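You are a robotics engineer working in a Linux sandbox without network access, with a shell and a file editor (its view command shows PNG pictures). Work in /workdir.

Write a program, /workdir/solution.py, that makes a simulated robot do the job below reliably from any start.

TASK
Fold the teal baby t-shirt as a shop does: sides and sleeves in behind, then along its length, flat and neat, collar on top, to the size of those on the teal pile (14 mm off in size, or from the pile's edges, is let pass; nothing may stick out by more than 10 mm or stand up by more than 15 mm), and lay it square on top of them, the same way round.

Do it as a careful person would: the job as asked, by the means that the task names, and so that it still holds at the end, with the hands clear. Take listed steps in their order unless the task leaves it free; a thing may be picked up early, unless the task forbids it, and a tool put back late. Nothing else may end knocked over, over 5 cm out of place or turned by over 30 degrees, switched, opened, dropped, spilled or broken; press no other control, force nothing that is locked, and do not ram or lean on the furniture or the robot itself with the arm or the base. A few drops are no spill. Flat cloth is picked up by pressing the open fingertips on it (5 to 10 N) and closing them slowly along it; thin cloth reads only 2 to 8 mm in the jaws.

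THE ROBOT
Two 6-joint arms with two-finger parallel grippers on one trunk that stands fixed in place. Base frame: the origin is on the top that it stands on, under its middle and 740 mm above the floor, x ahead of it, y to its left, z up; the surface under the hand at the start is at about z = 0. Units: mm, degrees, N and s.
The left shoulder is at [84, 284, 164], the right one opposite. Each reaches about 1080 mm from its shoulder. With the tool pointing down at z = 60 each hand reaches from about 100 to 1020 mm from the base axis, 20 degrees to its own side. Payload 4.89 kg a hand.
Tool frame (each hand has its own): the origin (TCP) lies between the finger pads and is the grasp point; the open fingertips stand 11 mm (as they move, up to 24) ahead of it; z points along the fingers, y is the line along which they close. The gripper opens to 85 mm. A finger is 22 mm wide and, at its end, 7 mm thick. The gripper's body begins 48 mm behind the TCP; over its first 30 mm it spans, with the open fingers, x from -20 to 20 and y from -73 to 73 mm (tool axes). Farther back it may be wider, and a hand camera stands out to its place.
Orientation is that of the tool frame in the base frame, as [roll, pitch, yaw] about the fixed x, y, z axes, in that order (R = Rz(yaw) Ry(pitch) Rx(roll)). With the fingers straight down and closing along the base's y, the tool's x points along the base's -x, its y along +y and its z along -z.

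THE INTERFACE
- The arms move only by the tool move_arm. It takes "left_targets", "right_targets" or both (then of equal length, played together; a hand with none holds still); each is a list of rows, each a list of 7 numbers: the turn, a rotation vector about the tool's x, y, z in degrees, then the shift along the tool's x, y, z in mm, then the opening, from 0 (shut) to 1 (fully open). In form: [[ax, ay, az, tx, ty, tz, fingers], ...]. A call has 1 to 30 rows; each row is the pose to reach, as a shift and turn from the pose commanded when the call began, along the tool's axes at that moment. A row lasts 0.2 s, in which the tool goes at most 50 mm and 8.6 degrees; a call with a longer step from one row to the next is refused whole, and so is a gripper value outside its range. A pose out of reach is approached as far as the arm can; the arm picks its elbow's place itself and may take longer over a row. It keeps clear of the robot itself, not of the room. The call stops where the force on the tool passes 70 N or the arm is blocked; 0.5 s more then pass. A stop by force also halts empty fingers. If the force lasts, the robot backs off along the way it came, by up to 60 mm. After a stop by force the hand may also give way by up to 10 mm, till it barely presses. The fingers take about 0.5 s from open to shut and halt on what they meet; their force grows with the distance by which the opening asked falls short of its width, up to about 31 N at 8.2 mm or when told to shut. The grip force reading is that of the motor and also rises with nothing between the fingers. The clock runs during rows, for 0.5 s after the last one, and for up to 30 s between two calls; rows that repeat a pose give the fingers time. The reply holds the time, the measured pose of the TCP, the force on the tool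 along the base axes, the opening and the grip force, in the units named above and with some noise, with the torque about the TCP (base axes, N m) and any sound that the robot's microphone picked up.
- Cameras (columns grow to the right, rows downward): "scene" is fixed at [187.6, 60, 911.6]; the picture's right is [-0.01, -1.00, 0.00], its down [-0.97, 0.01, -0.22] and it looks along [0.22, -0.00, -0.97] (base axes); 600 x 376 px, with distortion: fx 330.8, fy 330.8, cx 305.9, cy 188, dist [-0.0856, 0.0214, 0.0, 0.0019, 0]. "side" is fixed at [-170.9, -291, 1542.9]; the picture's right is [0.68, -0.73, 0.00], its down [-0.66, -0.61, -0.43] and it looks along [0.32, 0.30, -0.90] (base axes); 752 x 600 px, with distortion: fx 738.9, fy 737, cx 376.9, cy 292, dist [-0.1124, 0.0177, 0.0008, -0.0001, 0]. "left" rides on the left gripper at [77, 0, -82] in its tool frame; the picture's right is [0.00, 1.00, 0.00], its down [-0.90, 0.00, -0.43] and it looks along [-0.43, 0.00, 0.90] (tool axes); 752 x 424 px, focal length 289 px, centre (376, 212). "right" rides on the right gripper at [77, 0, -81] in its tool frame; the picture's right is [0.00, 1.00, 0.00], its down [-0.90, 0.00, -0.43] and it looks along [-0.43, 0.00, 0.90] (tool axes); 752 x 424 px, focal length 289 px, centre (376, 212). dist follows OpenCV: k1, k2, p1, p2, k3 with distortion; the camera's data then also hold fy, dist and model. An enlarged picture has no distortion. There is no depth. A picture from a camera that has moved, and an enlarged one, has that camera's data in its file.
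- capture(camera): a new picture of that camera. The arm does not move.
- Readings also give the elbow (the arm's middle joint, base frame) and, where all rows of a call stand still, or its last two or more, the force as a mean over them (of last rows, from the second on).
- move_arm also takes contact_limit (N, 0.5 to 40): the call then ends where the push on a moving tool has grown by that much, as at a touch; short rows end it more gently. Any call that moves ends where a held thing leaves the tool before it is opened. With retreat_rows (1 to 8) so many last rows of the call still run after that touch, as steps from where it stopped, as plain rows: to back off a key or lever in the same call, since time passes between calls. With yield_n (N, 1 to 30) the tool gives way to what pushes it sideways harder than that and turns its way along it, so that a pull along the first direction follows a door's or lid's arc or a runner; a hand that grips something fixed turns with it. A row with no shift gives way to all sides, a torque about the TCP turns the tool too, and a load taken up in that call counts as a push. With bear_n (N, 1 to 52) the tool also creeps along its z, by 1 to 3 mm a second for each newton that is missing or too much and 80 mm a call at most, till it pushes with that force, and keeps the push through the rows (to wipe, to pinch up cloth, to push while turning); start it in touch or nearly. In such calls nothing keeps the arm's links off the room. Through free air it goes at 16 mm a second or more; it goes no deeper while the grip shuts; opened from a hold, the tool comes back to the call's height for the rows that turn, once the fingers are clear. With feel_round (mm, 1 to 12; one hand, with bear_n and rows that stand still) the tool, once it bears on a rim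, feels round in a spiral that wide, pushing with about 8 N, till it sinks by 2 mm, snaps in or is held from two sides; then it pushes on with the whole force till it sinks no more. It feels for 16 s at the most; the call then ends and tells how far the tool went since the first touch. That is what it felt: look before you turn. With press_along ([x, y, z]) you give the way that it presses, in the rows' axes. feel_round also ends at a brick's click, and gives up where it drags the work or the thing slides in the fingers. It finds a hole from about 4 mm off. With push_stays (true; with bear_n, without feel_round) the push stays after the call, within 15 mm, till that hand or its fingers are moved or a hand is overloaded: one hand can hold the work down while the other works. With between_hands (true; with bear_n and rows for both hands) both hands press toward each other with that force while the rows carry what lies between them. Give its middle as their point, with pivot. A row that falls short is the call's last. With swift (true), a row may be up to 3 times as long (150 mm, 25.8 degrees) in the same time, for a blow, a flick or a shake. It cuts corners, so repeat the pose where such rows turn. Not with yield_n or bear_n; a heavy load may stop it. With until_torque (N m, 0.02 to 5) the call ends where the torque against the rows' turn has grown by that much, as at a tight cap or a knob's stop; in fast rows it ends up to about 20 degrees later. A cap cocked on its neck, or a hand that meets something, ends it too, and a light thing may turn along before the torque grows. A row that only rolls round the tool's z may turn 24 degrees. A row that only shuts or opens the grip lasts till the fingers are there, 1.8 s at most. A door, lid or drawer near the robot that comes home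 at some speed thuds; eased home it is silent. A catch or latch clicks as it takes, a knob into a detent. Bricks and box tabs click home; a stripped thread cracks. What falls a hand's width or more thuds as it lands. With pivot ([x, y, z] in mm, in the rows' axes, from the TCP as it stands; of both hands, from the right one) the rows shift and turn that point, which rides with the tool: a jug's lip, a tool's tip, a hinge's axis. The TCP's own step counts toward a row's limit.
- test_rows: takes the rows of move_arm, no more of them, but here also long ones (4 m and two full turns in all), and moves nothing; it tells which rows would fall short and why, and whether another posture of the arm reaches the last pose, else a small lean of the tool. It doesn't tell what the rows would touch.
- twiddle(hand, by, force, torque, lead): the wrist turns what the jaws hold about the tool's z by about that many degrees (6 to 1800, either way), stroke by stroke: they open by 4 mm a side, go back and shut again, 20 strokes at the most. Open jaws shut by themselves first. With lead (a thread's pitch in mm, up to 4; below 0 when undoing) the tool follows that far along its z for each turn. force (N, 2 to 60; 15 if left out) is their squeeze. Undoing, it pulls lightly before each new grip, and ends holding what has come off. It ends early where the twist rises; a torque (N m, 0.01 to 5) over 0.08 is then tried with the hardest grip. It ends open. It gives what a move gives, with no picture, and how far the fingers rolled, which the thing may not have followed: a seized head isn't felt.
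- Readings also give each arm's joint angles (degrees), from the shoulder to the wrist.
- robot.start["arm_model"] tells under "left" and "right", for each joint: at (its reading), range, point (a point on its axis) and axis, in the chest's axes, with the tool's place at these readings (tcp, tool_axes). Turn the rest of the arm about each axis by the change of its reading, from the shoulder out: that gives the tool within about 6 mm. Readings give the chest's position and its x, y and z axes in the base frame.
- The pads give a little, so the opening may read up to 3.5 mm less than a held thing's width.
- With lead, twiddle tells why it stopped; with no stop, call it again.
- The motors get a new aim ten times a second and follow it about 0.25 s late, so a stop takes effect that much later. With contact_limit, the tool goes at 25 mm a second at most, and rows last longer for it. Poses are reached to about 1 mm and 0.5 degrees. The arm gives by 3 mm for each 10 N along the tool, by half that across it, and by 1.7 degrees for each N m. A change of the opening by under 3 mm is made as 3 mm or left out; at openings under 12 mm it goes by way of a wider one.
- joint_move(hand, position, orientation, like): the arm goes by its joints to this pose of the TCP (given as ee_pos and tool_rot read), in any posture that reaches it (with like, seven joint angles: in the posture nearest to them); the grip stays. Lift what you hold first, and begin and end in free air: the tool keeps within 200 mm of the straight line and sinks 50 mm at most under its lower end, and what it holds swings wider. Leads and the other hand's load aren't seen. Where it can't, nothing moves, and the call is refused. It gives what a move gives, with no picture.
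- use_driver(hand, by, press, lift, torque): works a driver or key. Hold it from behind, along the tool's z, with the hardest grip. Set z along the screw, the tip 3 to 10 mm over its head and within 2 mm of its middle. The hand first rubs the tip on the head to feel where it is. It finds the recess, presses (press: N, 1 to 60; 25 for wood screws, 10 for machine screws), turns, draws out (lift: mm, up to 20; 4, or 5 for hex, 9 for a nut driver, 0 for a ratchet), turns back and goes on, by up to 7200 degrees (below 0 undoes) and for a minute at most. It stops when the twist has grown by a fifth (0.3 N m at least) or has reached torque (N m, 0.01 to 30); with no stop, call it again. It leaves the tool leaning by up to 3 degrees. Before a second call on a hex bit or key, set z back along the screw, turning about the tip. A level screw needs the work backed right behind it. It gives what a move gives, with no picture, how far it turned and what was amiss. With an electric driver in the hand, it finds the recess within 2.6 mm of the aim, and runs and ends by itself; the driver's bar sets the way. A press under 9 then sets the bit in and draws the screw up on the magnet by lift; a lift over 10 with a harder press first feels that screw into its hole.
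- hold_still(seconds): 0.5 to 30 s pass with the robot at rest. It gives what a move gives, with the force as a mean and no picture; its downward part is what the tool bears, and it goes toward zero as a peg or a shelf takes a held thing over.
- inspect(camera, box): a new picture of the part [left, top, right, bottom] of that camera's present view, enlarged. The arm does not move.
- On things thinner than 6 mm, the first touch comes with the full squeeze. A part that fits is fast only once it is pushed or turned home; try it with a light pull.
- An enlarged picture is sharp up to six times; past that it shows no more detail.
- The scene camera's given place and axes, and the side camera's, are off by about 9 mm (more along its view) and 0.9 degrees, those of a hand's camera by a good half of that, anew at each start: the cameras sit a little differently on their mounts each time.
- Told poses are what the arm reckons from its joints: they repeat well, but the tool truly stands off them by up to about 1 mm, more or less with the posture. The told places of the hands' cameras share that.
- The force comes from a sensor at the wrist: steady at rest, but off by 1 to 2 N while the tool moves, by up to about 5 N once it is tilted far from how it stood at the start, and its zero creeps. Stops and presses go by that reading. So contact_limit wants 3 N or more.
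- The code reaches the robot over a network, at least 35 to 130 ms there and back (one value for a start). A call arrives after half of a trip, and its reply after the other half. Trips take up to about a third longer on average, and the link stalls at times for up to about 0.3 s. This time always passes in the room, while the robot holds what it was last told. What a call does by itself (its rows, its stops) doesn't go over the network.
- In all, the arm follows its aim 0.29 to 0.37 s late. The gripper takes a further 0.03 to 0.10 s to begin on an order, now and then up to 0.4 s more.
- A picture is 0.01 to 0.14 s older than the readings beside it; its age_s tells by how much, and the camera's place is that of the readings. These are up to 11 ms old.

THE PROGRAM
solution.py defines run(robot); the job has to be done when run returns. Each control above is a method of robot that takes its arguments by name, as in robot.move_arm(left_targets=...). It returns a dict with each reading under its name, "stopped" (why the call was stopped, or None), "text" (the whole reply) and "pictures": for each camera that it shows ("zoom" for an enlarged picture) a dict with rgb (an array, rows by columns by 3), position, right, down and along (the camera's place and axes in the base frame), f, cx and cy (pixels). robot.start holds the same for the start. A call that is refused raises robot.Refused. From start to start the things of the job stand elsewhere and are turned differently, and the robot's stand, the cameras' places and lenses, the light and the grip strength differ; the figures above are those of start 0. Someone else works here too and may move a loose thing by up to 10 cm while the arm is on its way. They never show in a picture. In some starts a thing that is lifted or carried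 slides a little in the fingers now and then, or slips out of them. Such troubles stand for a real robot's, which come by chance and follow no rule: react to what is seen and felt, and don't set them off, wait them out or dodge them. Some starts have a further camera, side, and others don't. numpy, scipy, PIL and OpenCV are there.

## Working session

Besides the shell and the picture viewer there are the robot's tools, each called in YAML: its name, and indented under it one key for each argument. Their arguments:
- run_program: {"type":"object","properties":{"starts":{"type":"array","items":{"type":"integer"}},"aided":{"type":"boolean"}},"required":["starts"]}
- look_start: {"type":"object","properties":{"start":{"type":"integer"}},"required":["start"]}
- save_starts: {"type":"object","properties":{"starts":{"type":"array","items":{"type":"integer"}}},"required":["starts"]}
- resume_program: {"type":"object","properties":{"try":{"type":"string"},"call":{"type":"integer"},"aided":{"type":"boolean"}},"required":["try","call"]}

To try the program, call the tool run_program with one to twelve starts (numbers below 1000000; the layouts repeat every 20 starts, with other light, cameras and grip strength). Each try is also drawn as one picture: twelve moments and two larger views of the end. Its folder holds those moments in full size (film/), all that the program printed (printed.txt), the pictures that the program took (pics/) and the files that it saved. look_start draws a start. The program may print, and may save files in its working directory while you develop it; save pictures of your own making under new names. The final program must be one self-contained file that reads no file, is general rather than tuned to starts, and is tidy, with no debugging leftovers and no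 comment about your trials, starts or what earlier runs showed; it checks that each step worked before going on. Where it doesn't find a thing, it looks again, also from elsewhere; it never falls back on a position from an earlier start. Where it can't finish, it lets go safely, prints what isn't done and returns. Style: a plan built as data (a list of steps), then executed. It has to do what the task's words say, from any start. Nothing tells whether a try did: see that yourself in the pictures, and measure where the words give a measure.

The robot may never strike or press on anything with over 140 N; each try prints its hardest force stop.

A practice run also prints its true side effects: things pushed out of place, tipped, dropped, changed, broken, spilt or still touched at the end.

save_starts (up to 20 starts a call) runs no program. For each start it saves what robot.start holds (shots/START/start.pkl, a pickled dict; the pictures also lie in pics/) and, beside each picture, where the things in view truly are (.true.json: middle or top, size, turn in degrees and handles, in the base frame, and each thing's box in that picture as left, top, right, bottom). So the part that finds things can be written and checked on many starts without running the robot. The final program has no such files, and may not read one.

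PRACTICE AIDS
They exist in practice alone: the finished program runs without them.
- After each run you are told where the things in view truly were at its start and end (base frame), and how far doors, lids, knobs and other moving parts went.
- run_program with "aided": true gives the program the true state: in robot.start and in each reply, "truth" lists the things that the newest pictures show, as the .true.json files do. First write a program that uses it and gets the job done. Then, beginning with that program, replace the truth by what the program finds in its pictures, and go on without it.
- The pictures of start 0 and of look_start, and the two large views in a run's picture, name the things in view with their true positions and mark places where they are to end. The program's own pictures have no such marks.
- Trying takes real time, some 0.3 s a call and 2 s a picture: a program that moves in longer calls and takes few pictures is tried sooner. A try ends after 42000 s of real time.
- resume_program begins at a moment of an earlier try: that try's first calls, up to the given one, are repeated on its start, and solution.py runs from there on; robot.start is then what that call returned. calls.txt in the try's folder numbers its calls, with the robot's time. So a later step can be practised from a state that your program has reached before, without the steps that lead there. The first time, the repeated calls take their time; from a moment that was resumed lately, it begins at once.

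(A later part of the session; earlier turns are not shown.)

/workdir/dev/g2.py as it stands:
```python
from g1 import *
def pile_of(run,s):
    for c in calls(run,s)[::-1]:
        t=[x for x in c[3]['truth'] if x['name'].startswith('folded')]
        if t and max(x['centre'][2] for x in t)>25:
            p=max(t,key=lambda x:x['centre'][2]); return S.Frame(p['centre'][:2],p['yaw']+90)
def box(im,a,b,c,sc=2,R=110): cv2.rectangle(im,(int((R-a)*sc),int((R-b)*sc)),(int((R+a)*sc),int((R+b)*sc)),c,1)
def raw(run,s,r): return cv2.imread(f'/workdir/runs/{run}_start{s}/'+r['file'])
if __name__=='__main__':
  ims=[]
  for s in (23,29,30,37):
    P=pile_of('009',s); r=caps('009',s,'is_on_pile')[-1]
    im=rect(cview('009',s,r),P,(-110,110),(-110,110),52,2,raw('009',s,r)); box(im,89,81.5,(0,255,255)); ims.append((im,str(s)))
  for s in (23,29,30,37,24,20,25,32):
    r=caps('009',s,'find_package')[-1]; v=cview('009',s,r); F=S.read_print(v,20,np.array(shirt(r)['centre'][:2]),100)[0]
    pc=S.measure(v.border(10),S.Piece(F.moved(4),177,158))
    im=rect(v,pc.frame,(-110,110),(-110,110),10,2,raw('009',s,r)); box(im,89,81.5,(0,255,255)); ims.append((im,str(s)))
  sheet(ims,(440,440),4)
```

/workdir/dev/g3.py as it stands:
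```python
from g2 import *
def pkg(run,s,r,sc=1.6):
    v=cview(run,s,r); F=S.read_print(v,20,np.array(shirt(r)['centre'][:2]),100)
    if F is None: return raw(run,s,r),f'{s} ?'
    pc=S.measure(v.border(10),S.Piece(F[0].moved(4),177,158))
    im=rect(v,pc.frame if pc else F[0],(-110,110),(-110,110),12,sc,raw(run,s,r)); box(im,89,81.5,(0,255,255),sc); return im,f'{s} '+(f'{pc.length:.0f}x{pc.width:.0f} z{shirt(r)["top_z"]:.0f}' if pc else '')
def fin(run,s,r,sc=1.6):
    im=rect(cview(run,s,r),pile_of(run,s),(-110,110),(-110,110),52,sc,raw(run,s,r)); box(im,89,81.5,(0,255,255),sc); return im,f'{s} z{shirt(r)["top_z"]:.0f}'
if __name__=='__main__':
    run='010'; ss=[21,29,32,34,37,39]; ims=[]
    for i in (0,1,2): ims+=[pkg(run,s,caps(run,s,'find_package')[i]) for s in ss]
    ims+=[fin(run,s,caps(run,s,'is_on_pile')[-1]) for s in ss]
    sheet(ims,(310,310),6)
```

```bash
cd /workdir/dev; cat build.py debug.py v11.py; echo ------; cat fake.py; echo ------; cat fk2.py
```

```text
"""build.py [variant file]: development build; build.py final: the plain program"""
import sys
from load import source
src=source()
if sys.argv[1:]!=['final']:
    src+=open('/workdir/dev/debug.py').read()
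    for f in sys.argv[1:]: src+=open(f).read()
open('/workdir/solution.py','w').write(src); compile(src,'s','exec'); print(len(src.split('\n')),'lines')


# ================= development only =================
import inspect as _insp, pickle as _pk, time as _time
_LOG = open('log.txt', 'a'); _N = [0]; _T0 = _time.time(); _REC = []
def _note(*a): print(*a, file=_LOG, flush=True)
def _fmt(x):
    if isinstance(x, Frame): return f'F({x.origin[0]:.1f},{x.origin[1]:.1f},{x.heading:.1f})'
    if isinstance(x, Border): return f'B{len(x)}'
    if isinstance(x, np.ndarray): return str(np.round(x, 2).tolist()) if x.size < 12 else 'array'
    if isinstance(x, (float, np.floating)): return f'{x:.1f}'
    if isinstance(x, dict): return '{' + ', '.join(f'{k}: {_fmt(v)}' for k, v in x.items()) + '}'
    if isinstance(x, (tuple, list)): return '(' + ', '.join(map(_fmt, x)) + ')'
    return str(x) if isinstance(x, (str, int, bool, type(None), np.integer, np.bool_)) else type(x).__name__
def _tag():
    skip = ('move', 'carry_out', 'run', '_run', '_tag', 'look', 'call', 'wrapped', 'travel', 'look_from_above', 'look_over_pile', 'survey', 'package_frame', '<genexpr>', '<listcomp>', 'go', '<module>')
    return '.'.join([f.function for f in _insp.stack(0) if f.frame.f_globals is globals() and f.function not in skip][:2][::-1])
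def _truth(rep):
    t = rep.get('truth') or []
    t = t['things'] if isinstance(t, dict) else t
    return [{k: v for k, v in x.items() if k != 'box'} for x in t if 't-shirt' in x['name']]
class _Proxy:
    def __init__(s, r): s._r = r; s.start = r.start; s.Refused = r.Refused; s.label = None
    def __getattr__(s, name):
        def call(**kw):
            tag = s.label or _tag(); rep = getattr(s._r, name)(**kw); _N[0] += 1
            rec = {k: v for k, v in rep.items() if k not in ('pictures', 'truth')}; rec['truth'] = _truth(rep)
            if name in ('capture', 'inspect'):
                cam = kw['camera']; pic = rep['pictures'].get(cam) or rep['pictures']['zoom']; f = f'my_{_N[0]:03d}_{tag}_{cam}.png'
                cv2.imwrite(f, np.asarray(pic['rgb'])[:, :, ::-1]); rec['pic'] = {k: v for k, v in pic.items() if k != 'rgb'}; rec['file'] = f
                rec['errors'] = dict(_JOB[0].rig.camera_errors) if _JOB else None
                _note(f'<{_N[0]} {tag} {cam}>', [{k: v for k, v in x.items() if k not in ('name', 'corners')} for x in rec['truth'] if 'pile' in tag or x['name'][0] == 't'][:3] if cam == 'left' or 'pile' in tag else '')
            elif name == 'move_arm':
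                _note(f"[{_N[0]} {tag}] t={rep.get('t')} wall={_time.time() - _T0:.0f} rows={len(kw.get('left_targets') or kw.get('right_targets'))} stop={rep.get('stopped')}")
                for h in HANDS:
                    if h + '_targets' in kw:
                        _note('    ', h[0], rep[h + '_ee_pos'], rep[h + '_tool_rot'], 'F', rep[h + '_wrist_force'], 'w', rep[h + '_grip_width'], 'q', rep[h + '_joint angles'])
            else: _note(f'[{_N[0]} {tag} {name}]', rep.get('text'))
            _REC.append((name, tag, kw, rec)); _pk.dump(_REC, open('calls.pkl', 'wb'))
            return rep
        return call
_JOB = []
def _which(robot, keys):
    p = np.array(robot.start['pictures']['scene']['position'])
    return min(keys, key=lambda k: np.linalg.norm(p - keys[k]))
def _wrap(owner, name):
    f = owner[name] if isinstance(owner, dict) else getattr(owner, name)
    def wrapped(*a, **kw):
        try: r = f(*a, **kw)
        except Exception as e:
            _note('  !!', name, repr(e)); raise
        _note('  ->', name, _fmt(r)); return r
    if isinstance(owner, dict): owner[name] = wrapped
    else: setattr(owner, name, wrapped)
def _step(name): return next(i for i, s in enumerate(PLAN) if s.act and s.act.__name__ == name)
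for _n in ('fit', 'measure', 'read_print', 'mounting_errors', 'find_shirt', 'take', 'fold', 'carry_out'): _wrap(globals(), _n)
_init = Job.__init__
def _init2(self, robot): _init(self, robot); _JOB[:] = [self]
Job.__init__ = _init2
def _snap(label, *cams):
    r = _JOB[0].rig.robot; r.label = label
    for c in cams: r.capture(camera=c)
    r.label = None
_let = Job.let_go
def _let2(self):
    import sys; _note('  !! let_go', repr(sys.exc_info()[1])); _let(self)
Job.let_go = _let2
def _side(label, spot, z=0, az=(-90,)):
    rig = _JOB[0].rig; keep = rig.pose('left')
    for a in az:
        rig.travel({'left': pose(np.array(spot) - 120 * toward(a), z + 62, a, OPEN, 45 * toward(a)), 'right': PARKED['right']}, 110); _snap(label, 'left')
    rig.travel({'left': pose(np.array(spot) - 60 * toward(a), 130, a, OPEN)}, 110)
_run = run
def run(robot):
    import os; _note(os.getcwd(), 'start', robot.start['left_ee_pos'], robot.start['right_ee_pos'], _truth(robot.start))
    _pk.dump({k: v for k, v in robot.start.items()}, open('start.pkl', 'wb'))
    _vary(robot)
    try: _run(_Proxy(robot))
    except Exception:
        import traceback; _note(traceback.format_exc()); print(traceback.format_exc()[-400:])
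    j = _JOB[0]; _note('end', _fmt({k: v for k, v in vars(j).items()}))
def _vary(robot): pass
_KEYS = {0: [187.6, 60.0, 911.6], 2: [99.6, 126.4, 898.3], 3: [285.2, 62.6, 918.9], 4: [116.1, 76.3, 911.0], 6: [134.9, 4.8, 871.4], 7: [172.7, 120.1, 874.9], 8: [113.3, 64.1, 900.5], 11: [138.3, 181.3, 916.6], 13: [82.3, 154.7, 895.9], 15: [193.8, 147.1, 909.0], 16: [191.9, 63.1, 891.5], 18: [172.7, 126.5, 890.8]}
_K = [0]
def _vary(robot):
    global TURN_BACK
    _K[0] = i = list(_KEYS).index(_which(robot, _KEYS))
    TURN_BACK = (0, 8, 16)[i % 3]; _note('variant', i, 'back', TURN_BACK, 'full', i // 3 % 2, 'strip', i // 6)
def _halve(self):
    if _K[0] // 6:
        f = self.shirt; self.forget_views()
        pat(self.rig, f, [(150, 66), (195, 66), (250, 64)]); self.survey()
    Job.halve(self)
def _flat(self):
    f, rig = self.package.frame, self.rig
    Job.flatten(self)
    if _K[0] // 3 % 2:
        for spot in ((-10, 60), (45, 60)):
            _snap('z', 'left'); pat(rig, f, [spot])
        _snap('z', 'left')
        aim = pose(f(-64, 0), 12, f.heading + 180, 50)
        rig.move({h: [pose(f(45, 150 * s), 70, f.heading - 90 * s, 24)] for h, s in SIDE.items()})
        rig.travel({'left': PARKED['left'], 'right': at_height(aim, 42)})
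        rig.move({'right': [aim]}, 15); rig.press({'right': [aim]}, PAT_FORCE); rig.move({'right': [at_height(aim, 50)]}, 20)
def _clear(self):
    f = self.package.frame
    for spot in ((52, 62),):
        pat(self.rig, self.pile.frame, [spot], self.pile_top + 4); _snap('zp', 'right')
    self.forget_views(); self.survey(); Job.clear_hands(self); _K[0] = -1
_ih, _if, _ic = _step('halve'), _step('flatten'), _step('clear_hands')
PLAN[_ih] = PLAN[_ih]._replace(act=_halve); PLAN[_if] = PLAN[_if]._replace(act=_flat)
PLAN[_ic] = PLAN[_ic]._replace(act=_clear, is_done=lambda j: _K[0] < 0)
------
"""dry run of the whole program: IK + clearances + drawn pictures"""
import sys,cv2,numpy as np,inspect as insp
from dry import *
from load import load
def clip(poly,n,c):
    out=[]
    for a,b in zip(poly,np.roll(poly,-1,0)):
        da,db=a@n-c,b@n-c
        if da<=0: out.append(a)
        if da*db<0: out.append(a+(b-a)*da/(da-db))
    return np.array(out)
CIRC=np.array([[np.cos(t),np.sin(t)] for t in np.linspace(0,6.283,40)])
RECT=lambda a,b,c,d:np.array([[a,c],[b,c],[b,d],[a,d]],float)
TEAL=(70,105,103); WOOD=(200,160,125); CREAM=(200,185,160)
class Fake(Dry):
    def __init__(s,k,S,pile_at=None):
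        super().__init__(k); s.S=S; o,a,_=frame(k); s.F=S.Frame(o,a); s.stage='flat'; s.tags=[]; s.miss=[]
        p=pile(k%20); s.P=pile_at or S.Frame(p['centre'][:2],p['yaw']+90); rng=np.random.default_rng(k)
        s.err={h:rng.normal(size=6)*[3,3,3,.3,.3,.3] for h in ARM}; s.bear=0; s.start['pictures']={c:s.draw(c,p) for c,p in s.start['pictures'].items()}
    def shapes(s):
        S=s.S; F=s.F; P=s.P; out=[(P.world(RECT(-84,84,-76,76)),30,TEAL),(P.world(CIRC*36+(-8,7)),40,CREAM),(P.world(RECT(-66,-56,-25,39)),40,(130,140,130))]
        poly=S.SHIRT
        if s.stage!='flat': poly=clip(poly,np.array([0,1]),79)
        if s.stage not in('flat','half'): poly=clip(poly,np.array([0,-1]),79)
        if s.stage in('flat','half','strip'): return [(F.world(poly),1.5,TEAL)]+out
        if s.stage=='carried': return out
        z=8 if s.stage=='pack' else 48
        return out+[(F.world(clip(poly,np.array([-1,0]),-190)-(270,0)),z,TEAL),(F.world(RECT(-84,84,-79,79)),z,TEAL),(F.world(CIRC*35+(-4,0)),z+12,CREAM),(F.world(RECT(-62,-52,-32,32)),z+12,(130,140,130))]
    def draw(s,cam,pic):
        pic=dict(pic); V=s.S.View(pic)
        if cam in ARM: V.correct(s.err[cam])
        H,W=V.rgb.shape[:2]; im=np.full((H*2,W*2,3),WOOD,np.uint8)
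        for pts,z,c in s.shapes():
            pts=np.vstack([np.linspace(a,b,8) for a,b in zip(pts,np.roll(pts,-1,0))])
            P3=np.c_[pts,np.full(len(pts),z)]; ok=(P3-V.place)@V.axes[2]>20
            if ok.sum()>2: cv2.fillPoly(im,[np.round((V.pixels(P3[ok])*2+0.5)*8).astype(np.int32)],c,shift=3)
        pic['rgb']=cv2.resize(im,(W,H),interpolation=cv2.INTER_AREA); return pic
    def capture(s,camera):
        pic=dict(s.start['pictures'][camera])
        if camera in ARM:
            p,R=s.pose[camera]; pic.update(position=p+R@[77,0,-82],right=R@[0,1,0],down=R@unit([-0.9,0,-0.43]),along=R@unit([-0.43,0,0.9]))
        return dict(s.reply(),pictures={camera:s.draw(camera,pic)})
    def reply(s):
        r=super().reply()
        for h in ARM: r[h+'_grip_width']=max(s.w[h],2.5); r[h+'_wrist_force']=[0,0,s.bear]
        return r
    def move_arm(s,**kw):
        s.bear=kw.get('bear_n',0); s.tags.append('/'.join(f.function for f in insp.stack(0)[1:5] if f.filename=='sol' and f.function not in('move','carry_out','run')))
        return super().move_arm(**kw)
def dry(k,over={},pile_at=None,verbose=False,lim=8,hook=None):
    S=load(); S.__dict__.update({a:(b(S) if callable(b) else b) for a,b in over.items()}); R=Fake(k,S,pile_at and S.Frame(*pile_at))
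    if hook: hook(S,R)
    f0,p0,l0=S.fold,S.Rig.press,S.take
    def fold(*a,**kw):
        f0(*a,**kw); R.stage={'flat':'half','half':'strip','strip':'pack'}[R.stage]
        if R.stage=='pack': R.F=R.F.moved(86,0,180)
    def press(self,paths,*a,**kw):
        p0(self,paths,*a,**kw); P=list(paths.values())
        if P[0][-1][6]>50:
            a,b=(S.Frame(np.mean([p[i][:2] for p in P],0),P[0][i][3]) for i in (0,-1))
            R.F=S.Frame(b.world(a.local(R.F.origin)),R.F.heading+b.heading-a.heading)
    def take(*a,**kw):
        r=l0(*a,**kw)
        if R.stage in('pack','piled'): R.stage='carried'
        return r
    S.fold,S.Rig.press,S.take=fold,press,take
    y0=S.Load.lay
    def lay(self,frame,top):
        y0(self,frame,top); R.stage='piled' if top else 'pack'; R.F=frame.moved(*R.miss.pop()) if R.miss else frame
    S.Load.lay=lay
    j0=S.Job.__init__
    def init(self,r): j0(self,r); R.job=self
    S.Job.__init__=init
    S.run(R); bad=[]
    for n,(t,m) in enumerate(zip(R.tags,R.out)):
        if verbose: print(n,t,m)
        if m[0]<lim and (not bad or bad[-1][2:4]!=m[:2]): bad.append((n,t)+m)
    return R,bad
if __name__=='__main__':
    for k in map(int,sys.argv[1:]):
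        R,bad=dry(k,verbose=len(sys.argv)==2)
        print(k,R.wall,round(R.t),bad,flush=True)
        if len(sys.argv)==2:
            for h in ARM: print(np.round(R.err[h],2),np.round(R.job.rig.camera_errors[h],2))
            print(R.job.pile.frame.origin,R.job.pile.frame.heading,R.job.pile_top,R.P.origin,R.P.heading)
------
import fake,load,sys,os
os.chdir('/tmp')
def ld():
    import types; m=types.ModuleType('sol'); exec(compile(open('/workdir/solution.py').read(),'sol','exec'),m.__dict__); return m
fake.load=ld
for k in map(int,sys.argv[1:]):
    R,bad=fake.dry(k); print(k,R.wall,round(R.t),bad,flush=True)
```

```bash
cd /workdir/dev; cat dry.py; echo -----; cat k1.py; echo -----; cat h1.py; echo ----; cat h2.py; echo ----; cat h3.py; echo ----; cat g1.py; echo ---; cat g4.py
```

```text
"""kinematic dry run: a fake robot that follows rows with IK and reports the least clearance of each call"""
import sys,numpy as np
from kin import *
from search1 import pair
from search4 import wall
from vis import start,frame,pile,things
def check(Q,wallx):
    C={h:ARM[h].caps(Q[h]) for h in Q}; res=[pair(C['left'],C['right'])]
    for h in C:
        for a,x in C[h].items():
            if a=='base': continue
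            for nm,y in (('pole',POLE),('chest',CH)): res.append((round(segd(x[0],x[1],y[0],y[1])-x[2]-y[2]),f'{h[0]}{a}-{nm}'))
            for e in x[:2]:
                res.append((round(wallx-e[0]-x[2]),h[0]+a+'-wall')); res.append((round(550-e[1]-x[2]),h[0]+a+'-lwall')); res.append((round(650+e[1]-x[2]),h[0]+a+'-rwall')); res.append((round(np.linalg.norm([max(0,wallx-150-e[0]),max(0,e[1]+430),max(0,e[2]-80)])-x[2]),h[0]+a+'-parcel'))
                if a!='fing': res.append((round(e[2]-x[2])+15,h[0]+a+'-table'))
                res.append((round(np.hypot(max(0,wallx-160-e[0]),max(0,535-e[2]))-x[2]),h[0]+a+'-shelf'))
        for a in ('w2','w3','grip','fing','kn','cam'):
            for b in ('base','shoulder','upper')+(('fore',) if a in('grip','kn','cam') else ()):
                x,y=C[h][a],C[h][b]; res.append((round(segd(x[0],x[1],y[0],y[1])-x[2]-y[2]),f'{h[0]}{a}-{b}'))
    return min(res)
class Dry:
    class Refused(Exception): pass
    def __init__(s,k):
        s.k=k; s.start=dict(start(k)); s.wall=wall(k); s.out=[]; s.t=0
        s.pose={h:(np.array(s.start[h+'_ee_pos'],float),Rot.from_euler('xyz',s.start[h+'_tool_rot'],degrees=True).as_matrix()) for h in ARM}
        s.Q={h:np.array(s.start[h+'_joint angles'])[[0,1,3,4,5,6]] for h in ARM}; s.w={h:85. for h in ARM}
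    def reply(s):
        r=dict(t=s.t,stopped=None,text='')
        for h in ARM:
            r.update({h+'_ee_pos':list(s.pose[h][0]),h+'_tool_rot':list(Rot.from_matrix(s.pose[h][1]).as_euler('xyz',degrees=True)),h+'_wrist_force':[0,0,0],h+'_grip_width':s.w[h],h+'_finger_force':0,h+'_joint angles':list(s.Q[h])})
        return r
    def move_arm(s,left_targets=None,right_targets=None,**kw):
        T={h:t for h,t in (('left',left_targets),('right',right_targets)) if t is not None}; p0=dict(s.pose); worst=(999,'')
        n=len(next(iter(T.values()))); assert n<=30
        for i in range(n):
            for h in T:
                r=T[h][i]; p=p0[h][0]+p0[h][1]@np.array(r[3:6]); R=p0[h][1]@Rot.from_rotvec(r[:3],degrees=True).as_matrix()
                dv=Rot.from_matrix(s.pose[h][1].T@R).as_rotvec(degrees=True)
                if np.linalg.norm(p-s.pose[h][0])>50 or np.linalg.norm(dv)>(24 if np.hypot(*dv[:2])<0.01 and np.linalg.norm(p-s.pose[h][0])<0.01 else 8.6) or not 0<=r[6]<=1: worst=min(worst,(-1000,f'{h} row too long {np.linalg.norm(p-s.pose[h][0]):.0f} {np.linalg.norm(dv):.1f}'))
                q,ok=ARM[h].ik(p,R,s.Q[h]); s.pose[h]=(p,R); s.Q[h]=q; s.w[h]=r[6]*85
                if not ok: worst=min(worst,(-999,h+' unreachable'))
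            if i%2==0 or i==n-1: worst=min(worst,check(s.Q,s.wall)+(f'{i+1}/{n}',))
        s.t+=0.2*n+0.5; s.out.append(worst); return s.reply()
-----
import sys,numpy as np
from kin import *
from search1 import pair
from dry import check
from vis import pile
from load import load
S=load()
def fing(Q):
    res=[]
    for h in Q:
        C=ARM[h].caps(Q[h])
        for b in ('base','shoulder','upper'):
            x,y=C['fing'],C[b]; res.append((round(segd(x[0],x[1],y[0],y[1])-x[2]-y[2])-18,f'{h[0]}fing-{b}'))
    return min(res)
Q0={'left':np.array([44.6,5.9,110.7,114.2,48.7,-56.2]),'right':np.array([19.9,-25.5,125.1,66.3,97.1,-58.1])}
def station(P,ahead,z,lean,splay,v=(65,-65),L=168):
    Q={}
    for (h,side),vv in zip(S.SIDE.items(),v):
        aim=S.pose(P(-L/2+ahead,vv),z,P.heading-90*side,0,-(np.array(lean)+(0,side*splay))@P.axes)
        p,R=S.tool_of(aim); q,ok=ARM[h].ik(p,R.as_matrix(),Q0[h])
        if not ok: return (-999,h)
        Q[h]=q
    return min(check(Q,600),fing(Q))
def piles():
    for k in range(20):
        p=pile(k); yield k,S.Frame(p['centre'][:2],p['yaw']+90)
if __name__=='__main__':
    for k,P in piles():
        if k not in map(int,sys.argv[1:]): continue
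        print(k,np.round(P.origin),P.heading)
        for ly in (10,20,26,32,38,44):
            print('  ly',ly,*['%4d %-15s'%station(P,-6,170,(lx,ly),5) for lx in (14,22,30,38,46)])
-----
from g4 import *
import re
run=sys.argv[1]
for s in starts(run):
    L=open(f'/workdir/runs/{run}_start{s}/log.txt').read()
    var=re.findall(r'variant.*',L); ms=re.findall(r'-> measure \(F\([^)]*,([-\d.]+)\), ([\d.]+), ([\d.]+)\)',L)
    zs=[f"{c[1].split('.')[0][:9]}:{shirt(c[3])['top_z']:.0f}" for c in calls(run,s) if c[0]=='capture' and 'take' not in c[1] and any(x['name'].startswith('teal') for x in c[3]['truth'])][10:]
    print(s,*var,'|',*[f'{float(b):.0f}x{float(c):.0f}' for a,b,c in ms]); print('     ',*zs); 
    for l in re.findall(r'!!.*',L)[:4]: print('     ',l[:140])
----
from g4 import *
def capx(run,s,tag): return [r for r in caps(run,s,tag.split('.')[0]) if f'_{tag}_' in r['file']]
def fin2(run,s,r,sc=1.4):
    im=rect(cview(run,s,r),pile_of(run,s),(-110,110),(-110,110),52,sc,raw(run,s,r)); box(im,89,81.5,(0,255,255),sc); return im,f'{s} z{shirt(r)["top_z"]:.0f}'
if __name__=='__main__':
    run=sys.argv[1]; ss=list(map(int,sys.argv[2:])); ims=[]
    ims+=[pkg(run,s,capx(run,s,'is_halved')[0],1.4) for s in ss]
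    ims+=[pkg(run,s,caps(run,s,'is_turned')[-1],1.4) for s in ss]
    ims+=[fin2(run,s,caps(run,s,'is_on_pile')[0]) for s in ss]
    sheet(ims,(308,308),len(ss))
----
from h2 import *
def stage(run,s,r,floor=0):
    v=cview(run,s,r); t=shirt(r); F=S.read_print(v,floor+20,np.array(t['centre'][:2]),100)
    pc=F and S.measure(v.border(floor+14),S.Piece(F[0].moved(4),170,160))
    if not pc: return '?'
    f=pc.frame.moved(-pc.length/2); oc=f.local(np.array(t['own_corners'])[:2,:2]); n=f.local(t['neck'][:2]); d=f.local(F[0].origin)
    ang=np.degrees(np.arctan2(oc[0,0]-oc[1,0],abs(oc[0,1]-oc[1,1])))
    return f"{pc.length:.0f}x{pc.width:.0f} hem{oc[:,0].mean():4.0f}{oc[:,1].mean():3.0f} a{ang:3.0f} neck{n[0]:4.0f}{n[1]:3.0f} d{d[0]:3.0f}{d[1]:3.0f} t{S.wrap(F[0].heading-f.heading):3.0f} z{t['top_z']-floor:3.0f}"
if __name__=='__main__':
    run=sys.argv[1]
    for s in starts(run):
        a=capx(run,s,'is_halved'); b=caps(run,s,'is_turned'); c=caps(run,s,'is_on_pile'); d=caps(run,s,'_clear')
        print('%3d'%s,' | '.join([stage(run,s,r[i],fl) for r,i,fl in ((a,0,0),(b,0,0),(c,0,40),(d,-1,40)) if r]))
----
from c1 import *
def cview(run,s,r):
    cam,v=view(run,s,r)
    if cam in r['errors']: v.correct(r['errors'][cam])
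    return v
def rect(v,F,ur,vr,z,sc=2,raw=None):
    U,V=np.meshgrid(np.arange(ur[0],ur[1],1/sc),np.arange(vr[1],vr[0],-1/sc))
    pts=F.world(np.dstack([U,V])); px=v.pixels(np.dstack([pts,np.full(U.shape,z)]))
    return cv2.remap(raw if raw is not None else np.clip(v.rgb[:,:,::-1],0,255).astype(np.uint8),px.astype(np.float32),None,cv2.INTER_CUBIC)
def shirt(rec): return [x for x in rec['truth'] if x['name'].startswith('teal')][0]
if __name__=='__main__':
  run=sys.argv[1]
  for s in starts(run):
    T,_=truth(caps(run,s,'true_cam')[-1]); o=[]
    for k,r in enumerate(caps(run,s,'side_is_in')[:2]):
        b=cview(run,s,r).border(5).seen_from(T); t=shirt(r); oc=np.array(t['own_corners'])
        for side in ((1,),(1,-1))[k]:
            e=b.facing(90*side); o.append(' '.join('%3.0f'%abs(np.median(e.within((u-15,u+15),(side*40,side*110)).points[:,1])) for u in (15,90,170,240,310)))
        L=np.c_[T.local(oc[:,:2]),oc[:,2]]; o.append(str(np.round(L[[1,2] if k==0 else [0,3]]).astype(int).tolist()).replace(' ',''))
    print(s,' | '.join(o))
---
from g3 import *
def loc(F,pts): pts=np.array(pts,float).reshape(-1,3); return np.round(np.c_[F.local(pts[:,:2]),pts[:,2]]).astype(int)
def ordered(L): return L[np.argsort(np.arctan2(L[:,1],L[:,0]))]
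if __name__=='__main__':
  for run in sys.argv[1:]:
    for s in starts(run):
        r=caps(run,s,'is_on_pile')
        if not r: continue
        t=shirt(r[-1]); P=pile_of(run,s)
        if t['centre'][2]<40: continue
        print(run,s,'corners',*ordered(loc(P,t['corners'])).tolist(),'neck',*loc(P,t['neck']).tolist(),'c',*loc(P,t['centre']).tolist(),'hem',*loc(P,t['own_corners'][:2]).tolist(),t['top_z'])
```

```bash
cd /workdir/dev; export OMP_NUM_THREADS=1; python h3.py 011; python g4.py 011; python h2.py 011 0 2 3 4 6; ls ../runs/011_start2 | head -80; cat ../runs/011_start2/printed.txt | tail -20
```

```text
  0 167x163 hem 164  1 a -3 neck 152  6 d 69  0 t  1 z 35 | 169x162 hem 165  0 a -2 neck 150  9 d 69  0 t  1 z 33 | 174x169 hem 172  2 a  6 neck 151  7 d 64  2 t  2 z 29 | 174x170 hem 172  2 a  5 neck 150  8 d 65  2 t  3 z 28
  2 165x160 hem 159  2 a -2 neck 158 -0 d 76 -3 t -3 z 36 | 165x159 hem 159  2 a -1 neck 156  3 d 73 -3 t -2 z 34 | 167x163 hem 159 -0 a 10 neck 155 -0 d 70 -0 t -3 z 39 | 166x164 hem 161 -1 a 11 neck 154  0 d 71 -0 t -3 z 31
  3 164x161 hem 157 -1 a  3 neck 155 -7 d 71 -4 t  1 z 36 | 165x160 hem 159  5 a  2 neck 153  3 d 70 -4 t  4 z 33 | 167x167 hem 163  6 a 12 neck 150  6 d 66  2 t  0 z 32 | 168x167 hem 166  4 a 12 neck 149  6 d 66  2 t -1 z 29
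  4 164x164 hem 156  1 a -2 neck 157 -7 d 75 -7 t -3 z 38 | 165x162 hem 160 -2 a  0 neck 160 -6 d 75 -8 t -1 z 39 | 166x171 hem 156 -0 a 11 neck 153 -3 d 69 -6 t -2 z 35 | 166x171 hem 158 -2 a 11 neck 153 -1 d 70 -5 t -2 z 30
  6 164x162 hem 160  1 a  1 neck 156 -5 d 71 -5 t -2 z 34 | 165x163 hem 161  3 a  3 neck 154  1 d 71 -3 t -0 z 32 | 167x166 hem 164  2 a 17 neck 149 -1 d 68 -2 t -5 z 37 | 169x166 hem 164  0 a 19 neck 149 -2 d 69 -2 t -6 z 32
  7 167x168 hem 164 -1 a  2 neck 158 -5 d 75 -5 t -1 z 41 | 166x166 hem 165  1 a  3 neck 155  1 d 72 -5 t -2 z 40 | 163x172 hem 158  3 a  4 neck 147  2 d 66 -5 t  0 z 33 | 163x173 hem 162 -0 a  5 neck 148  1 d 67 -5 t  0 z 32
  8 171x165 hem 165  2 a -0 neck 141 -2 d 66 -3 t  0 z 34 | 172x164 hem 166  0 a  2 neck 147  2 d 67 -3 t  1 z 33 | ?
 11 164x164 hem 160 -4 a -2 neck 152 -4 d 70 -2 t -1 z 35 | 167x164 hem 164 -3 a -2 neck 153  6 d 71 -1 t -1 z 34 | ?
 13 166x159 hem 162  0 a  1 neck 153 -1 d 72 -2 t -1 z 32 | 167x159 hem 165  0 a  1 neck 151  5 d 72 -2 t  0 z 32 | 168x161 hem 167  3 a  5 neck 148  6 d 68 -2 t -2 z 30 | 169x161 hem 168  1 a  4 neck 148  6 d 69 -2 t -2 z 30
 15 165x168 hem 161 -1 a -2 neck 152 -3 d 71 -4 t  1 z 36 | 166x167 hem 164 -0 a  1 neck 152  7 d 69 -4 t  4 z 32 | 169x170 hem 165 -4 a  9 neck 151  5 d 69 -3 t  2 z 39 | 170x171 hem 169 -2 a  8 neck 150  5 d 69 -3 t  2 z 34
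 16 171x172 hem 167 -2 a  3 neck 150 -3 d 64 -4 t  2 z 36 | 173x172 hem 165 -3 a  4 neck 142  2 d 65 -3 t  1 z 34 | ?
 18 167x162 hem 164 -2 a -2 neck 153-10 d 69 -2 t -3 z 37 | 167x159 hem 164 -0 a -3 neck 151 -3 d 68 -4 t -1 z 33 | 170x166 hem 166 -2 a  9 neck 147 -0 d 65 -2 t -4 z 40 | 172x165 hem 166 -3 a 11 neck 147 -1 d 66 -2 t -5 z 33
011 0 corners [-82, -86, 47] [81, -81, 53] [78, 77, 46] [-88, 74, 47] neck [61, 9, 51] c [-13, -2, 51] hem [84, 45, 58] [80, -36, 56] 69.0
011 2 corners [-82, -80, 49] [66, -81, 51] [77, 73, 48] [-79, 72, 48] neck [71, 0, 55] c [-9, -3, 53] hem [80, 39, 56] [71, -38, 51] 79.0
011 3 corners [-81, -76, 48] [80, -78, 56] [84, 76, 46] [-78, 76, 51] neck [69, 8, 56] c [-4, 0, 52] hem [89, 48, 55] [76, -30, 58] 72.0
011 4 corners [-80, -81, 49] [63, -79, 49] [76, 71, 42] [-83, 73, 47] neck [69, -2, 54] c [-9, -2, 53] hem [77, 36, 54] [67, -35, 53] 75.0
011 6 corners [-79, -83, 49] [74, -78, 57] [83, 80, 43] [-78, 77, 44] neck [65, 3, 56] c [-7, -2, 53] hem [88, 45, 52] [70, -34, 57] 77.0
011 7 corners [-77, -88, 43] [71, -79, 49] [77, 76, 61] [-77, 79, 53] neck [65, 6, 59] c [-7, -1, 53] hem [78, 51, 58] [74, -36, 53] 73.0
011 8 corners [-75, -94, 45] [93, -75, 47] [71, 74, 50] [-119, 3, 61] neck [-5, -69, 76] c [-28, -25, 56] hem [73, 37, 55] [85, -29, 55] 98.0
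011 13 corners [-79, -74, 54] [86, -80, 48] [84, 70, 53] [-73, 80, 43] neck [67, 4, 54] c [-3, -1, 52] hem [88, 32, 56] [84, -32, 56] 70.0
011 15 corners [-78, -81, 49] [60, -79, 45] [79, 80, 41] [-85, 72, 55] neck [65, 8, 57] c [-10, -2, 52] hem [85, 46, 52] [75, -46, 51] 79.0
011 16 corners [-101, -79, 65] [69, -86, 47] [74, 75, 43] [-123, 7, 79] neck [-12, -73, 76] c [-32, -24, 58] hem [82, 43, 58] [71, -43, 54] 98.0
011 18 corners [-78, -88, 53] [73, -80, 49] [79, 74, 42] [-85, 72, 54] neck [59, 0, 60] c [-12, -3, 53] hem [81, 34, 54] [75, -33, 55] 80.0
calls.pkl
calls.txt
film
film.png
log.txt
my_002_place_shirt_left.png
my_003_place_shirt_right.png
my_008_place_shirt_left.png
my_009_place_shirt_right.png
my_011_true_cameras_right.png
my_013_true_cameras_right.png
my_015_true_cameras_right.png
my_017_true_cameras_left.png
my_019_true_cameras_left.png
my_021_true_cameras_left.png
my_023_fold_side.take_left.png
my_024_fold_side.take_right.png
my_031_side_is_in_left.png
my_033_fold_side.take_left.png
my_034_fold_side.take_right.png
my_041_side_is_in_left.png
my_043_halve.take_left.png
my_044_halve.take_right.png
my_051_is_halved_left.png
my_058_is_turned.is_halved_left.png
my_065_is_turned.is_halved_left.png
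my_067_lay_on_pile.measure_pile_right.png
my_069_lay_on_pile.take_left.png
my_070_lay_on_pile.take_right.png
my_076_lay_on_pile.pile_has_moved_left.png
my_080_is_on_pile.is_halved_right.png
my_086_zp_right.png
my_088__clear_right.png
pics
printed.txt
solution.py
start.pkl
The shirt lies folded on the pile.
```

View /workdir/start0/pics/000_side.png

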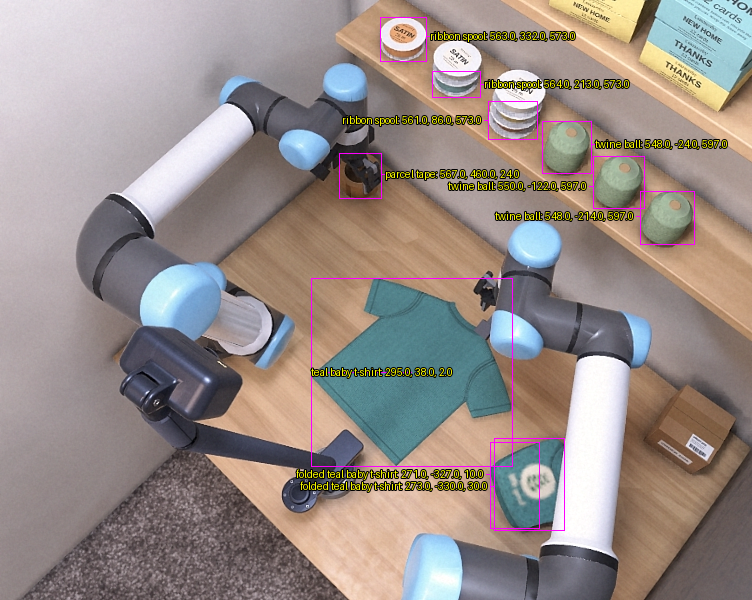

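View /workdir/view/a.png

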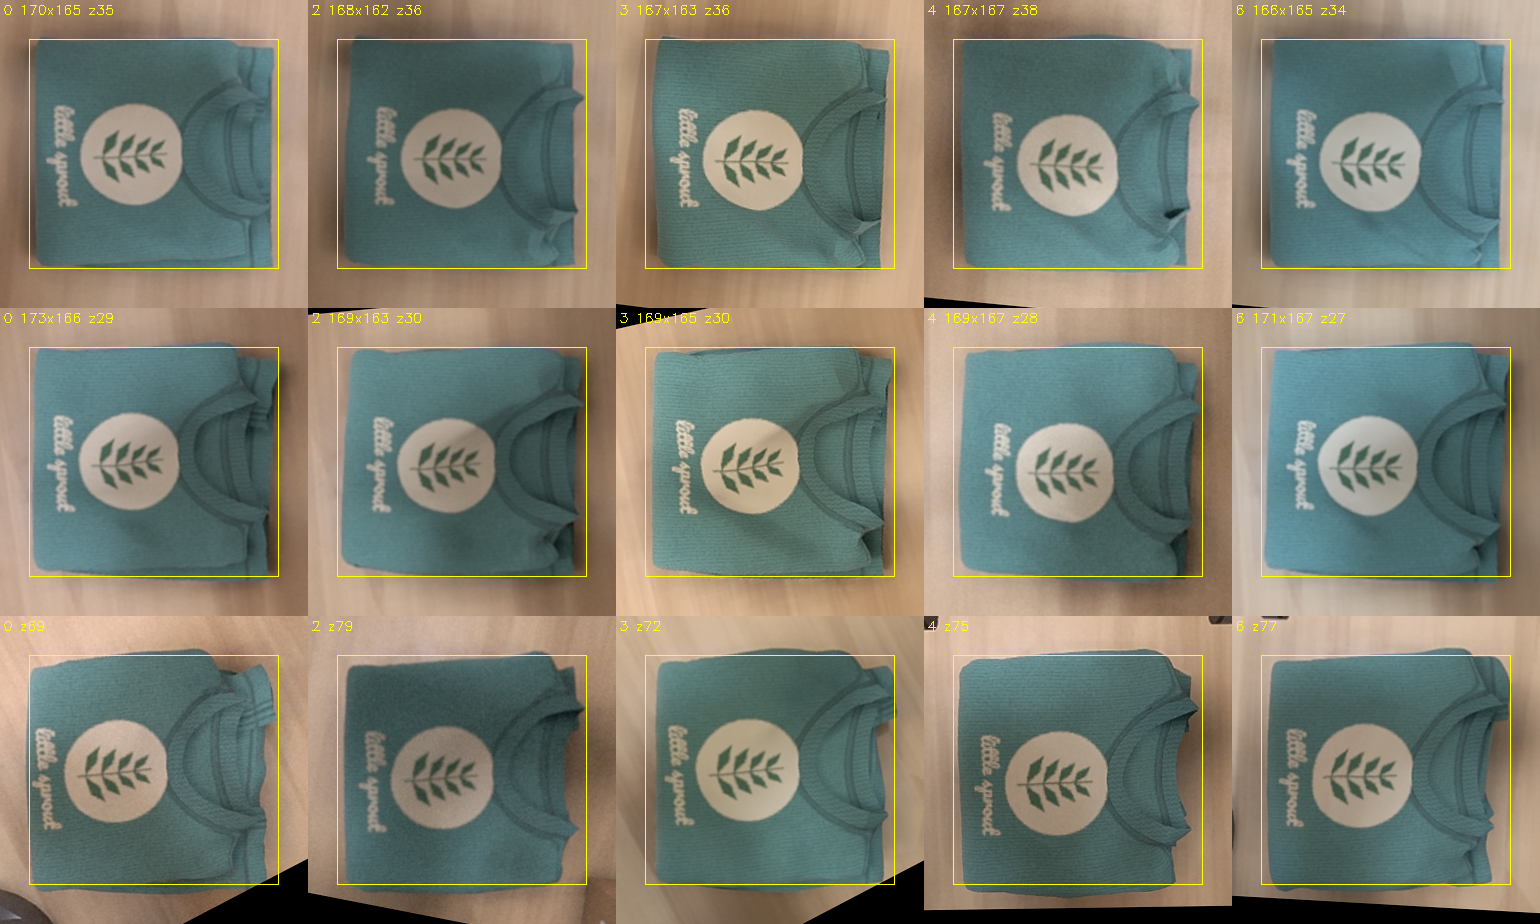

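View /workdir/runs/011_start13/film.png

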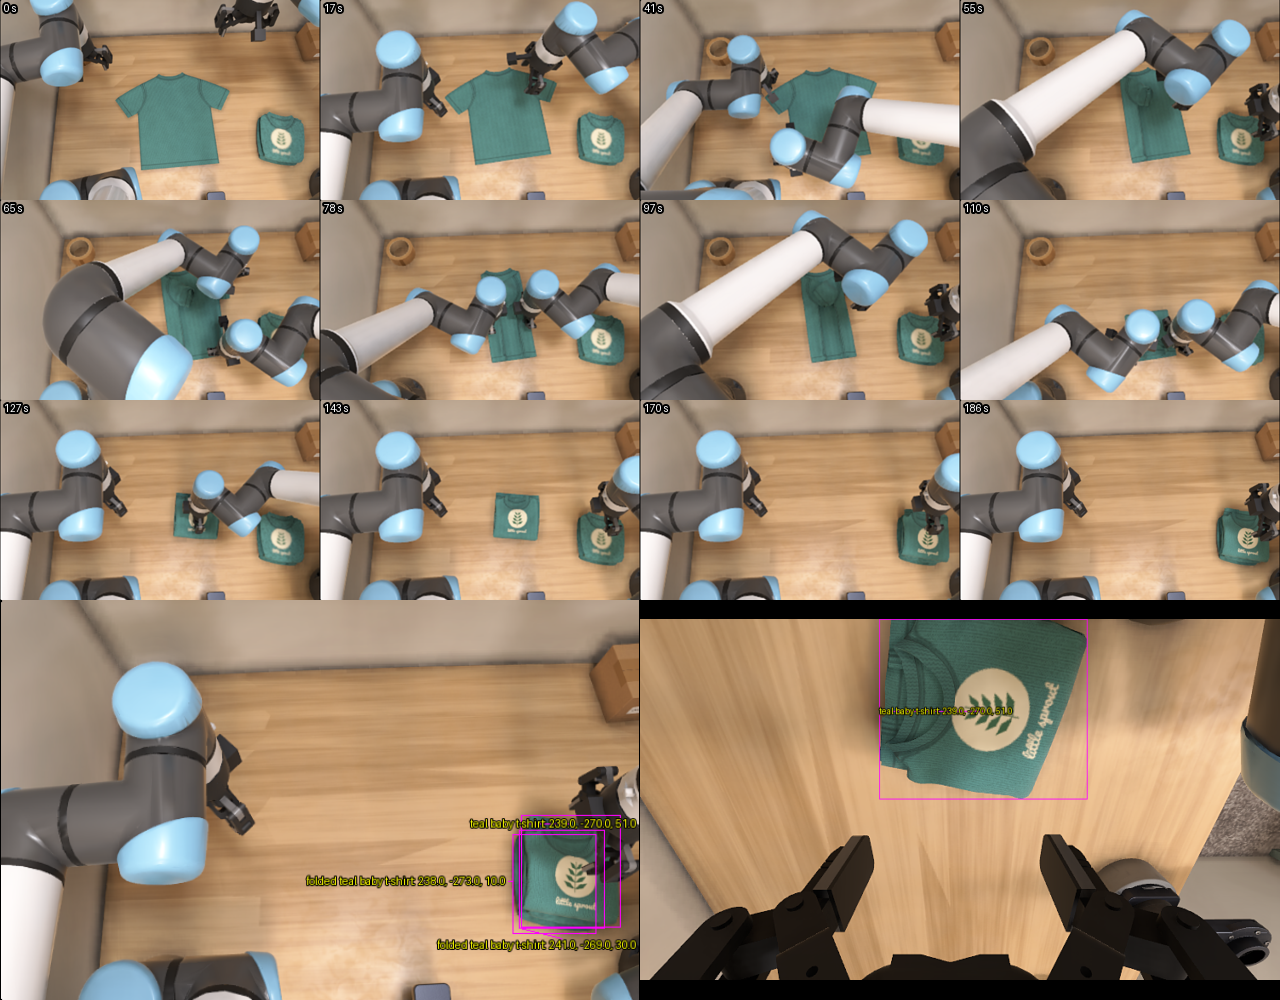

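```bash
cd /workdir/dev; export OMP_NUM_THREADS=1; python g1.py 011; python h1.py 011 | cut -c1-260; cat g3.py c1.py | head -80
```

```text
0  78  79  80  80  80 | [[3,30,11],[263,-46,9]] |  78  78  77  76  74 |  79  79  77  77  78 | [[5,-34,10],[257,34,18]]
2  79  81  82  82  81 | [[5,29,11],[264,-44,11]] |  80  79  78  76  73 |  76  76  76  77  78 | [[4,-30,10],[258,35,20]]
3  78  79  79  79  78 | [[8,29,10],[263,-45,11]] |  78  77  76  75  72 |  79  80  80  81  84 | [[3,-34,11],[260,30,19]]
4  73  75  76  78  77 | [[3,22,16],[259,-41,16]] |  74  74  74  74  71 |  80  82  83  83  83 | [[5,-36,13],[258,23,23]]
6  77  80  80  79  78 | [[3,29,10],[260,-46,12]] |  76  78  77  75  72 |  80  81  80  80  82 | [[3,-35,10],[263,40,15]]
7  78  81  82  81  80 | [[3,31,11],[259,-30,19]] |  73  75  77  77  75 |  84  84  82  81  79 | [[0,-39,11],[258,23,23]]
8  78  80  80  80  78 | [[8,30,11],[261,-46,13]] |  78  78  76  74  71 |  79  80  81  81  80 | [[5,-32,12],[256,28,24]]
11  74  76  77  78  77 | [[2,28,11],[259,-39,18]] |  72  73  73  73  71 |  83  84  84  84  84 | [[5,-35,12],[259,21,24]]
13  77  79  79  80  78 | [[6,24,15],[257,-33,15]] |  75  76  76  76  73 |  81  81  79  79  79 | [[3,-35,11],[264,33,16]]
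15  80  81  81  79  77 | [[3,33,11],[257,-40,19]] |  79  80  78  76  73 |  80  82  82  82  83 | [[5,-36,12],[257,25,17]]
16  76  80  81  81  79 | [[6,28,10],[253,-31,22]] |  75  77  77  76  72 |  81  83  83  83  83 | [[3,-40,10],[261,33,21]]
18  82  83  82  80  78 | [[2,31,11],[261,-44,14]] |  81  81  78  75  71 |  78  79  80  81  84 | [[5,-31,12],[260,23,21]]
0 variant 0 back 0 full 0 strip 0 | 354x156 171x166 172x166 175x167 169x154 177x172 177x173
      side_is_i:20 side_is_i:27 is_halved:35 is_turned:33 is_turned:29 lay_on_pi:29 lay_on_pi:240 is_on_pil:69 zp:68 _clear:68
      !! let_go None
2 variant 1 back 8 full 0 strip 0 | 354x155 169x164 169x163 170x164 168x154 170x166 170x167
      side_is_i:22 side_is_i:27 is_halved:36 is_turned:34 is_turned:30 lay_on_pi:30 lay_on_pi:245 is_on_pil:79 zp:71 _clear:71
3 variant 2 back 16 full 0 strip 0 | 354x158 168x165 169x164 171x166 169x154 170x170 171x170
      side_is_i:21 side_is_i:26 is_halved:36 is_turned:33 is_turned:30 lay_on_pi:30 lay_on_pi:242 is_on_pil:72 zp:69 _clear:69
      !! let_go None
4 variant 3 back 0 full 1 strip 0 | 354x158 168x168 169x165 170x169 170x155 170x175 170x176
      side_is_i:21 side_is_i:29 is_halved:38 is_turned:39 z:32 z:31 z:28 is_turned:28 lay_on_pi:28 lay_on_pi:28 lay_on_pi:238 is_on_pil:75 zp:70 _clear:70
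      !! let_go None
6 variant 4 back 8 full 1 strip 0 | 354x158 167x166 169x166 172x168 169x153 170x169 172x169
      side_is_i:17 side_is_i:27 is_halved:34 is_turned:32 z:29 z:29 z:27 is_turned:27 lay_on_pi:27 lay_on_pi:240 is_on_pil:77 zp:72 _clear:72
      !! let_go None
7 variant 5 back 16 full 1 strip 0 | 355x160 170x172 170x169 173x173 171x158 168x177 168x178
      side_is_i:27 side_is_i:32 is_halved:41 is_turned:40 z:31 z:30 z:29 is_turned:29 lay_on_pi:29 lay_on_pi:235 is_on_pil:73 zp:72 _clear:72
      !! let_go None
8 variant 6 back 0 full 0 strip 1 | 349x161 175x168 176x167 178x169 169x154
      side_is_i:22 side_is_i:31 _halve:28 is_halved:34 is_turned:33 is_turned:29 lay_on_pi:29 lay_on_pi:247 is_on_pil:98 is_on_pil:98 is_on_pil:98 is_on_pil:98 is_on_pil:98 is_on_pil:98 is_on_pil:98 is_on_pil:98 is_on_pil:98
      !! let_go Trouble('the shirt is not to be made out')
      !! let_go Trouble('the shirt is not to be made out')
      !! let_go Trouble('the shirt is not to be made out')
      !! let_go None
11 variant 7 back 8 full 0 strip 1 | 350x162 168x167 171x168 172x169 170x156
      side_is_i:24 side_is_i:31 _halve:28 is_halved:35 is_turned:34 is_turned:33 lay_on_pi:33 lay_on_pi:243 is_on_pil:73 is_on_pil:73 is_on_pil:73 is_on_pil:73 is_on_pil:73 is_on_pil:73 is_on_pil:73 is_on_pil:73 is_on_pil:73
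      !! let_go Trouble('the left hand cannot reach its place')
      !! let_go Trouble('the shirt is not to be made out')
      !! let_go Trouble('the shirt is not to be made out')
      !! let_go Trouble('the shirt is not to be made out')
13 variant 8 back 16 full 0 strip 1 | 349x160 169x162 170x163 172x163 169x154 171x164 173x164
      side_is_i:24 side_is_i:26 _halve:25 is_halved:32 is_turned:32 is_turned:31 lay_on_pi:31 lay_on_pi:243 is_on_pil:70 zp:70 _clear:70
15 variant 9 back 0 full 1 strip 1 | 350x164 169x172 170x170 173x172 170x154 173x174 174x175
      side_is_i:24 side_is_i:26 _halve:26 is_halved:36 is_turned:32 z:29 z:28 z:28 is_turned:28 lay_on_pi:28 lay_on_pi:238 is_on_pil:79 zp:74 _clear:74
      !! let_go None
16 variant 10 back 8 full 1 strip 1 | 350x165 175x176 177x176 181x180 170x155
      side_is_i:28 side_is_i:27 _halve:27 is_halved:36 is_turned:34 z:27 z:27 z:27 is_turned:28 lay_on_pi:28 lay_on_pi:249 is_on_pil:98 is_on_pil:98 is_on_pil:98 is_on_pil:98 is_on_pil:98 is_on_pil:98 is_on_pil:98 is_on_pil:98 is_on_pil:98
      !! let_go Trouble('the shirt is not to be made out')
      !! let_go Trouble('the shirt is not to be made out')
      !! let_go Trouble('the shirt is not to be made out')
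      !! let_go None
18 variant 11 back 16 full 1 strip 1 | 350x162 171x165 171x163 173x166 170x155 173x169 175x168
      side_is_i:17 side_is_i:30 _halve:29 is_halved:37 is_turned:33 z:32 z:31 z:31 is_turned:31 lay_on_pi:31 lay_on_pi:240 is_on_pil:80 zp:73 _clear:73
from g2 import *
def pkg(run,s,r,sc=1.6):
    v=cview(run,s,r); F=S.read_print(v,20,np.array(shirt(r)['centre'][:2]),100)
    if F is None: return raw(run,s,r),f'{s} ?'
    pc=S.measure(v.border(10),S.Piece(F[0].moved(4),177,158))
    im=rect(v,pc.frame if pc else F[0],(-110,110),(-110,110),12,sc,raw(run,s,r)); box(im,89,81.5,(0,255,255),sc); return im,f'{s} '+(f'{pc.length:.0f}x{pc.width:.0f} z{shirt(r)["top_z"]:.0f}' if pc else '')
def fin(run,s,r,sc=1.6):
    im=rect(cview(run,s,r),pile_of(run,s),(-110,110),(-110,110),52,sc,raw(run,s,r)); box(im,89,81.5,(0,255,255),sc); return im,f'{s} z{shirt(r)["top_z"]:.0f}'
if __name__=='__main__':
    run='010'; ss=[21,29,32,34,37,39]; ims=[]
    for i in (0,1,2): ims+=[pkg(run,s,caps(run,s,'find_package')[i]) for s in ss]
    ims+=[fin(run,s,caps(run,s,'is_on_pile')[-1]) for s in ss]
    sheet(ims,(310,310),6)
import sys,cv2,numpy as np
from tab import *
from load import load
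S=load('abcd')
def caps(run,s,pat):
    out=[];st=None
    for c in calls(run,s):
        if c[0]=='move_arm': st=c[3]
        elif c[0]=='capture' and pat in c[1]: out.append(dict(st,**c[3]))
    return out
def view(run,s,rec,hide=True):
    pic=dict(rec['pic']); pic['rgb']=cv2.imread(f'/workdir/runs/{run}_start{s}/'+rec['file'])[:,:,::-1]
    cam=rec['file'].split('_')[-1][:-4]
    rig=S.Rig.__new__(S.Rig); rig.state=rec; rig.camera_errors={h:np.zeros(6) for h in S.HANDS}
    return cam,rig.view(cam,pic)
def truth(rec):
    t=[x for x in rec['truth'] if x['name'].startswith('teal')][0]
    pts=np.array(t['own_corners']+[t['neck']])[:,:2]
    M=np.array([(0,-135),(0,135),(270,209),(270,-209),(343,0)],float)
    a=pts-pts.mean(0); b=M-M.mean(0)
    h=np.degrees(np.arctan2(np.sum(b[:,0]*a[:,1]-b[:,1]*a[:,0]),np.sum(a*b)))
    F=S.Frame((0,0),h); return S.Frame(pts.mean(0)-F.world(M.mean(0)),h),pts
def fs(F): return f'({F.origin[0]:.1f},{F.origin[1]:.1f},{F.heading:.2f})'
if __name__=='__main__':
  for s in starts('008'):
    recs=caps('008',s,'true_cam')
    T,pts=truth(recs[-1]); print(s,'truth',fs(T),np.round(T.local(pts)).tolist())
    out=[]
    for r in recs:
        cam,v=view('008',s,r); F,n=S.fit(S.SHIRT_BORDER,v.border(1.5),T)
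        d=T.local(F(175,0))-(175,0); out.append(f'{cam[0]}({d[0]:5.1f},{d[1]:5.1f},{F.heading-T.heading:5.2f})')
    print('   ',*out)
```

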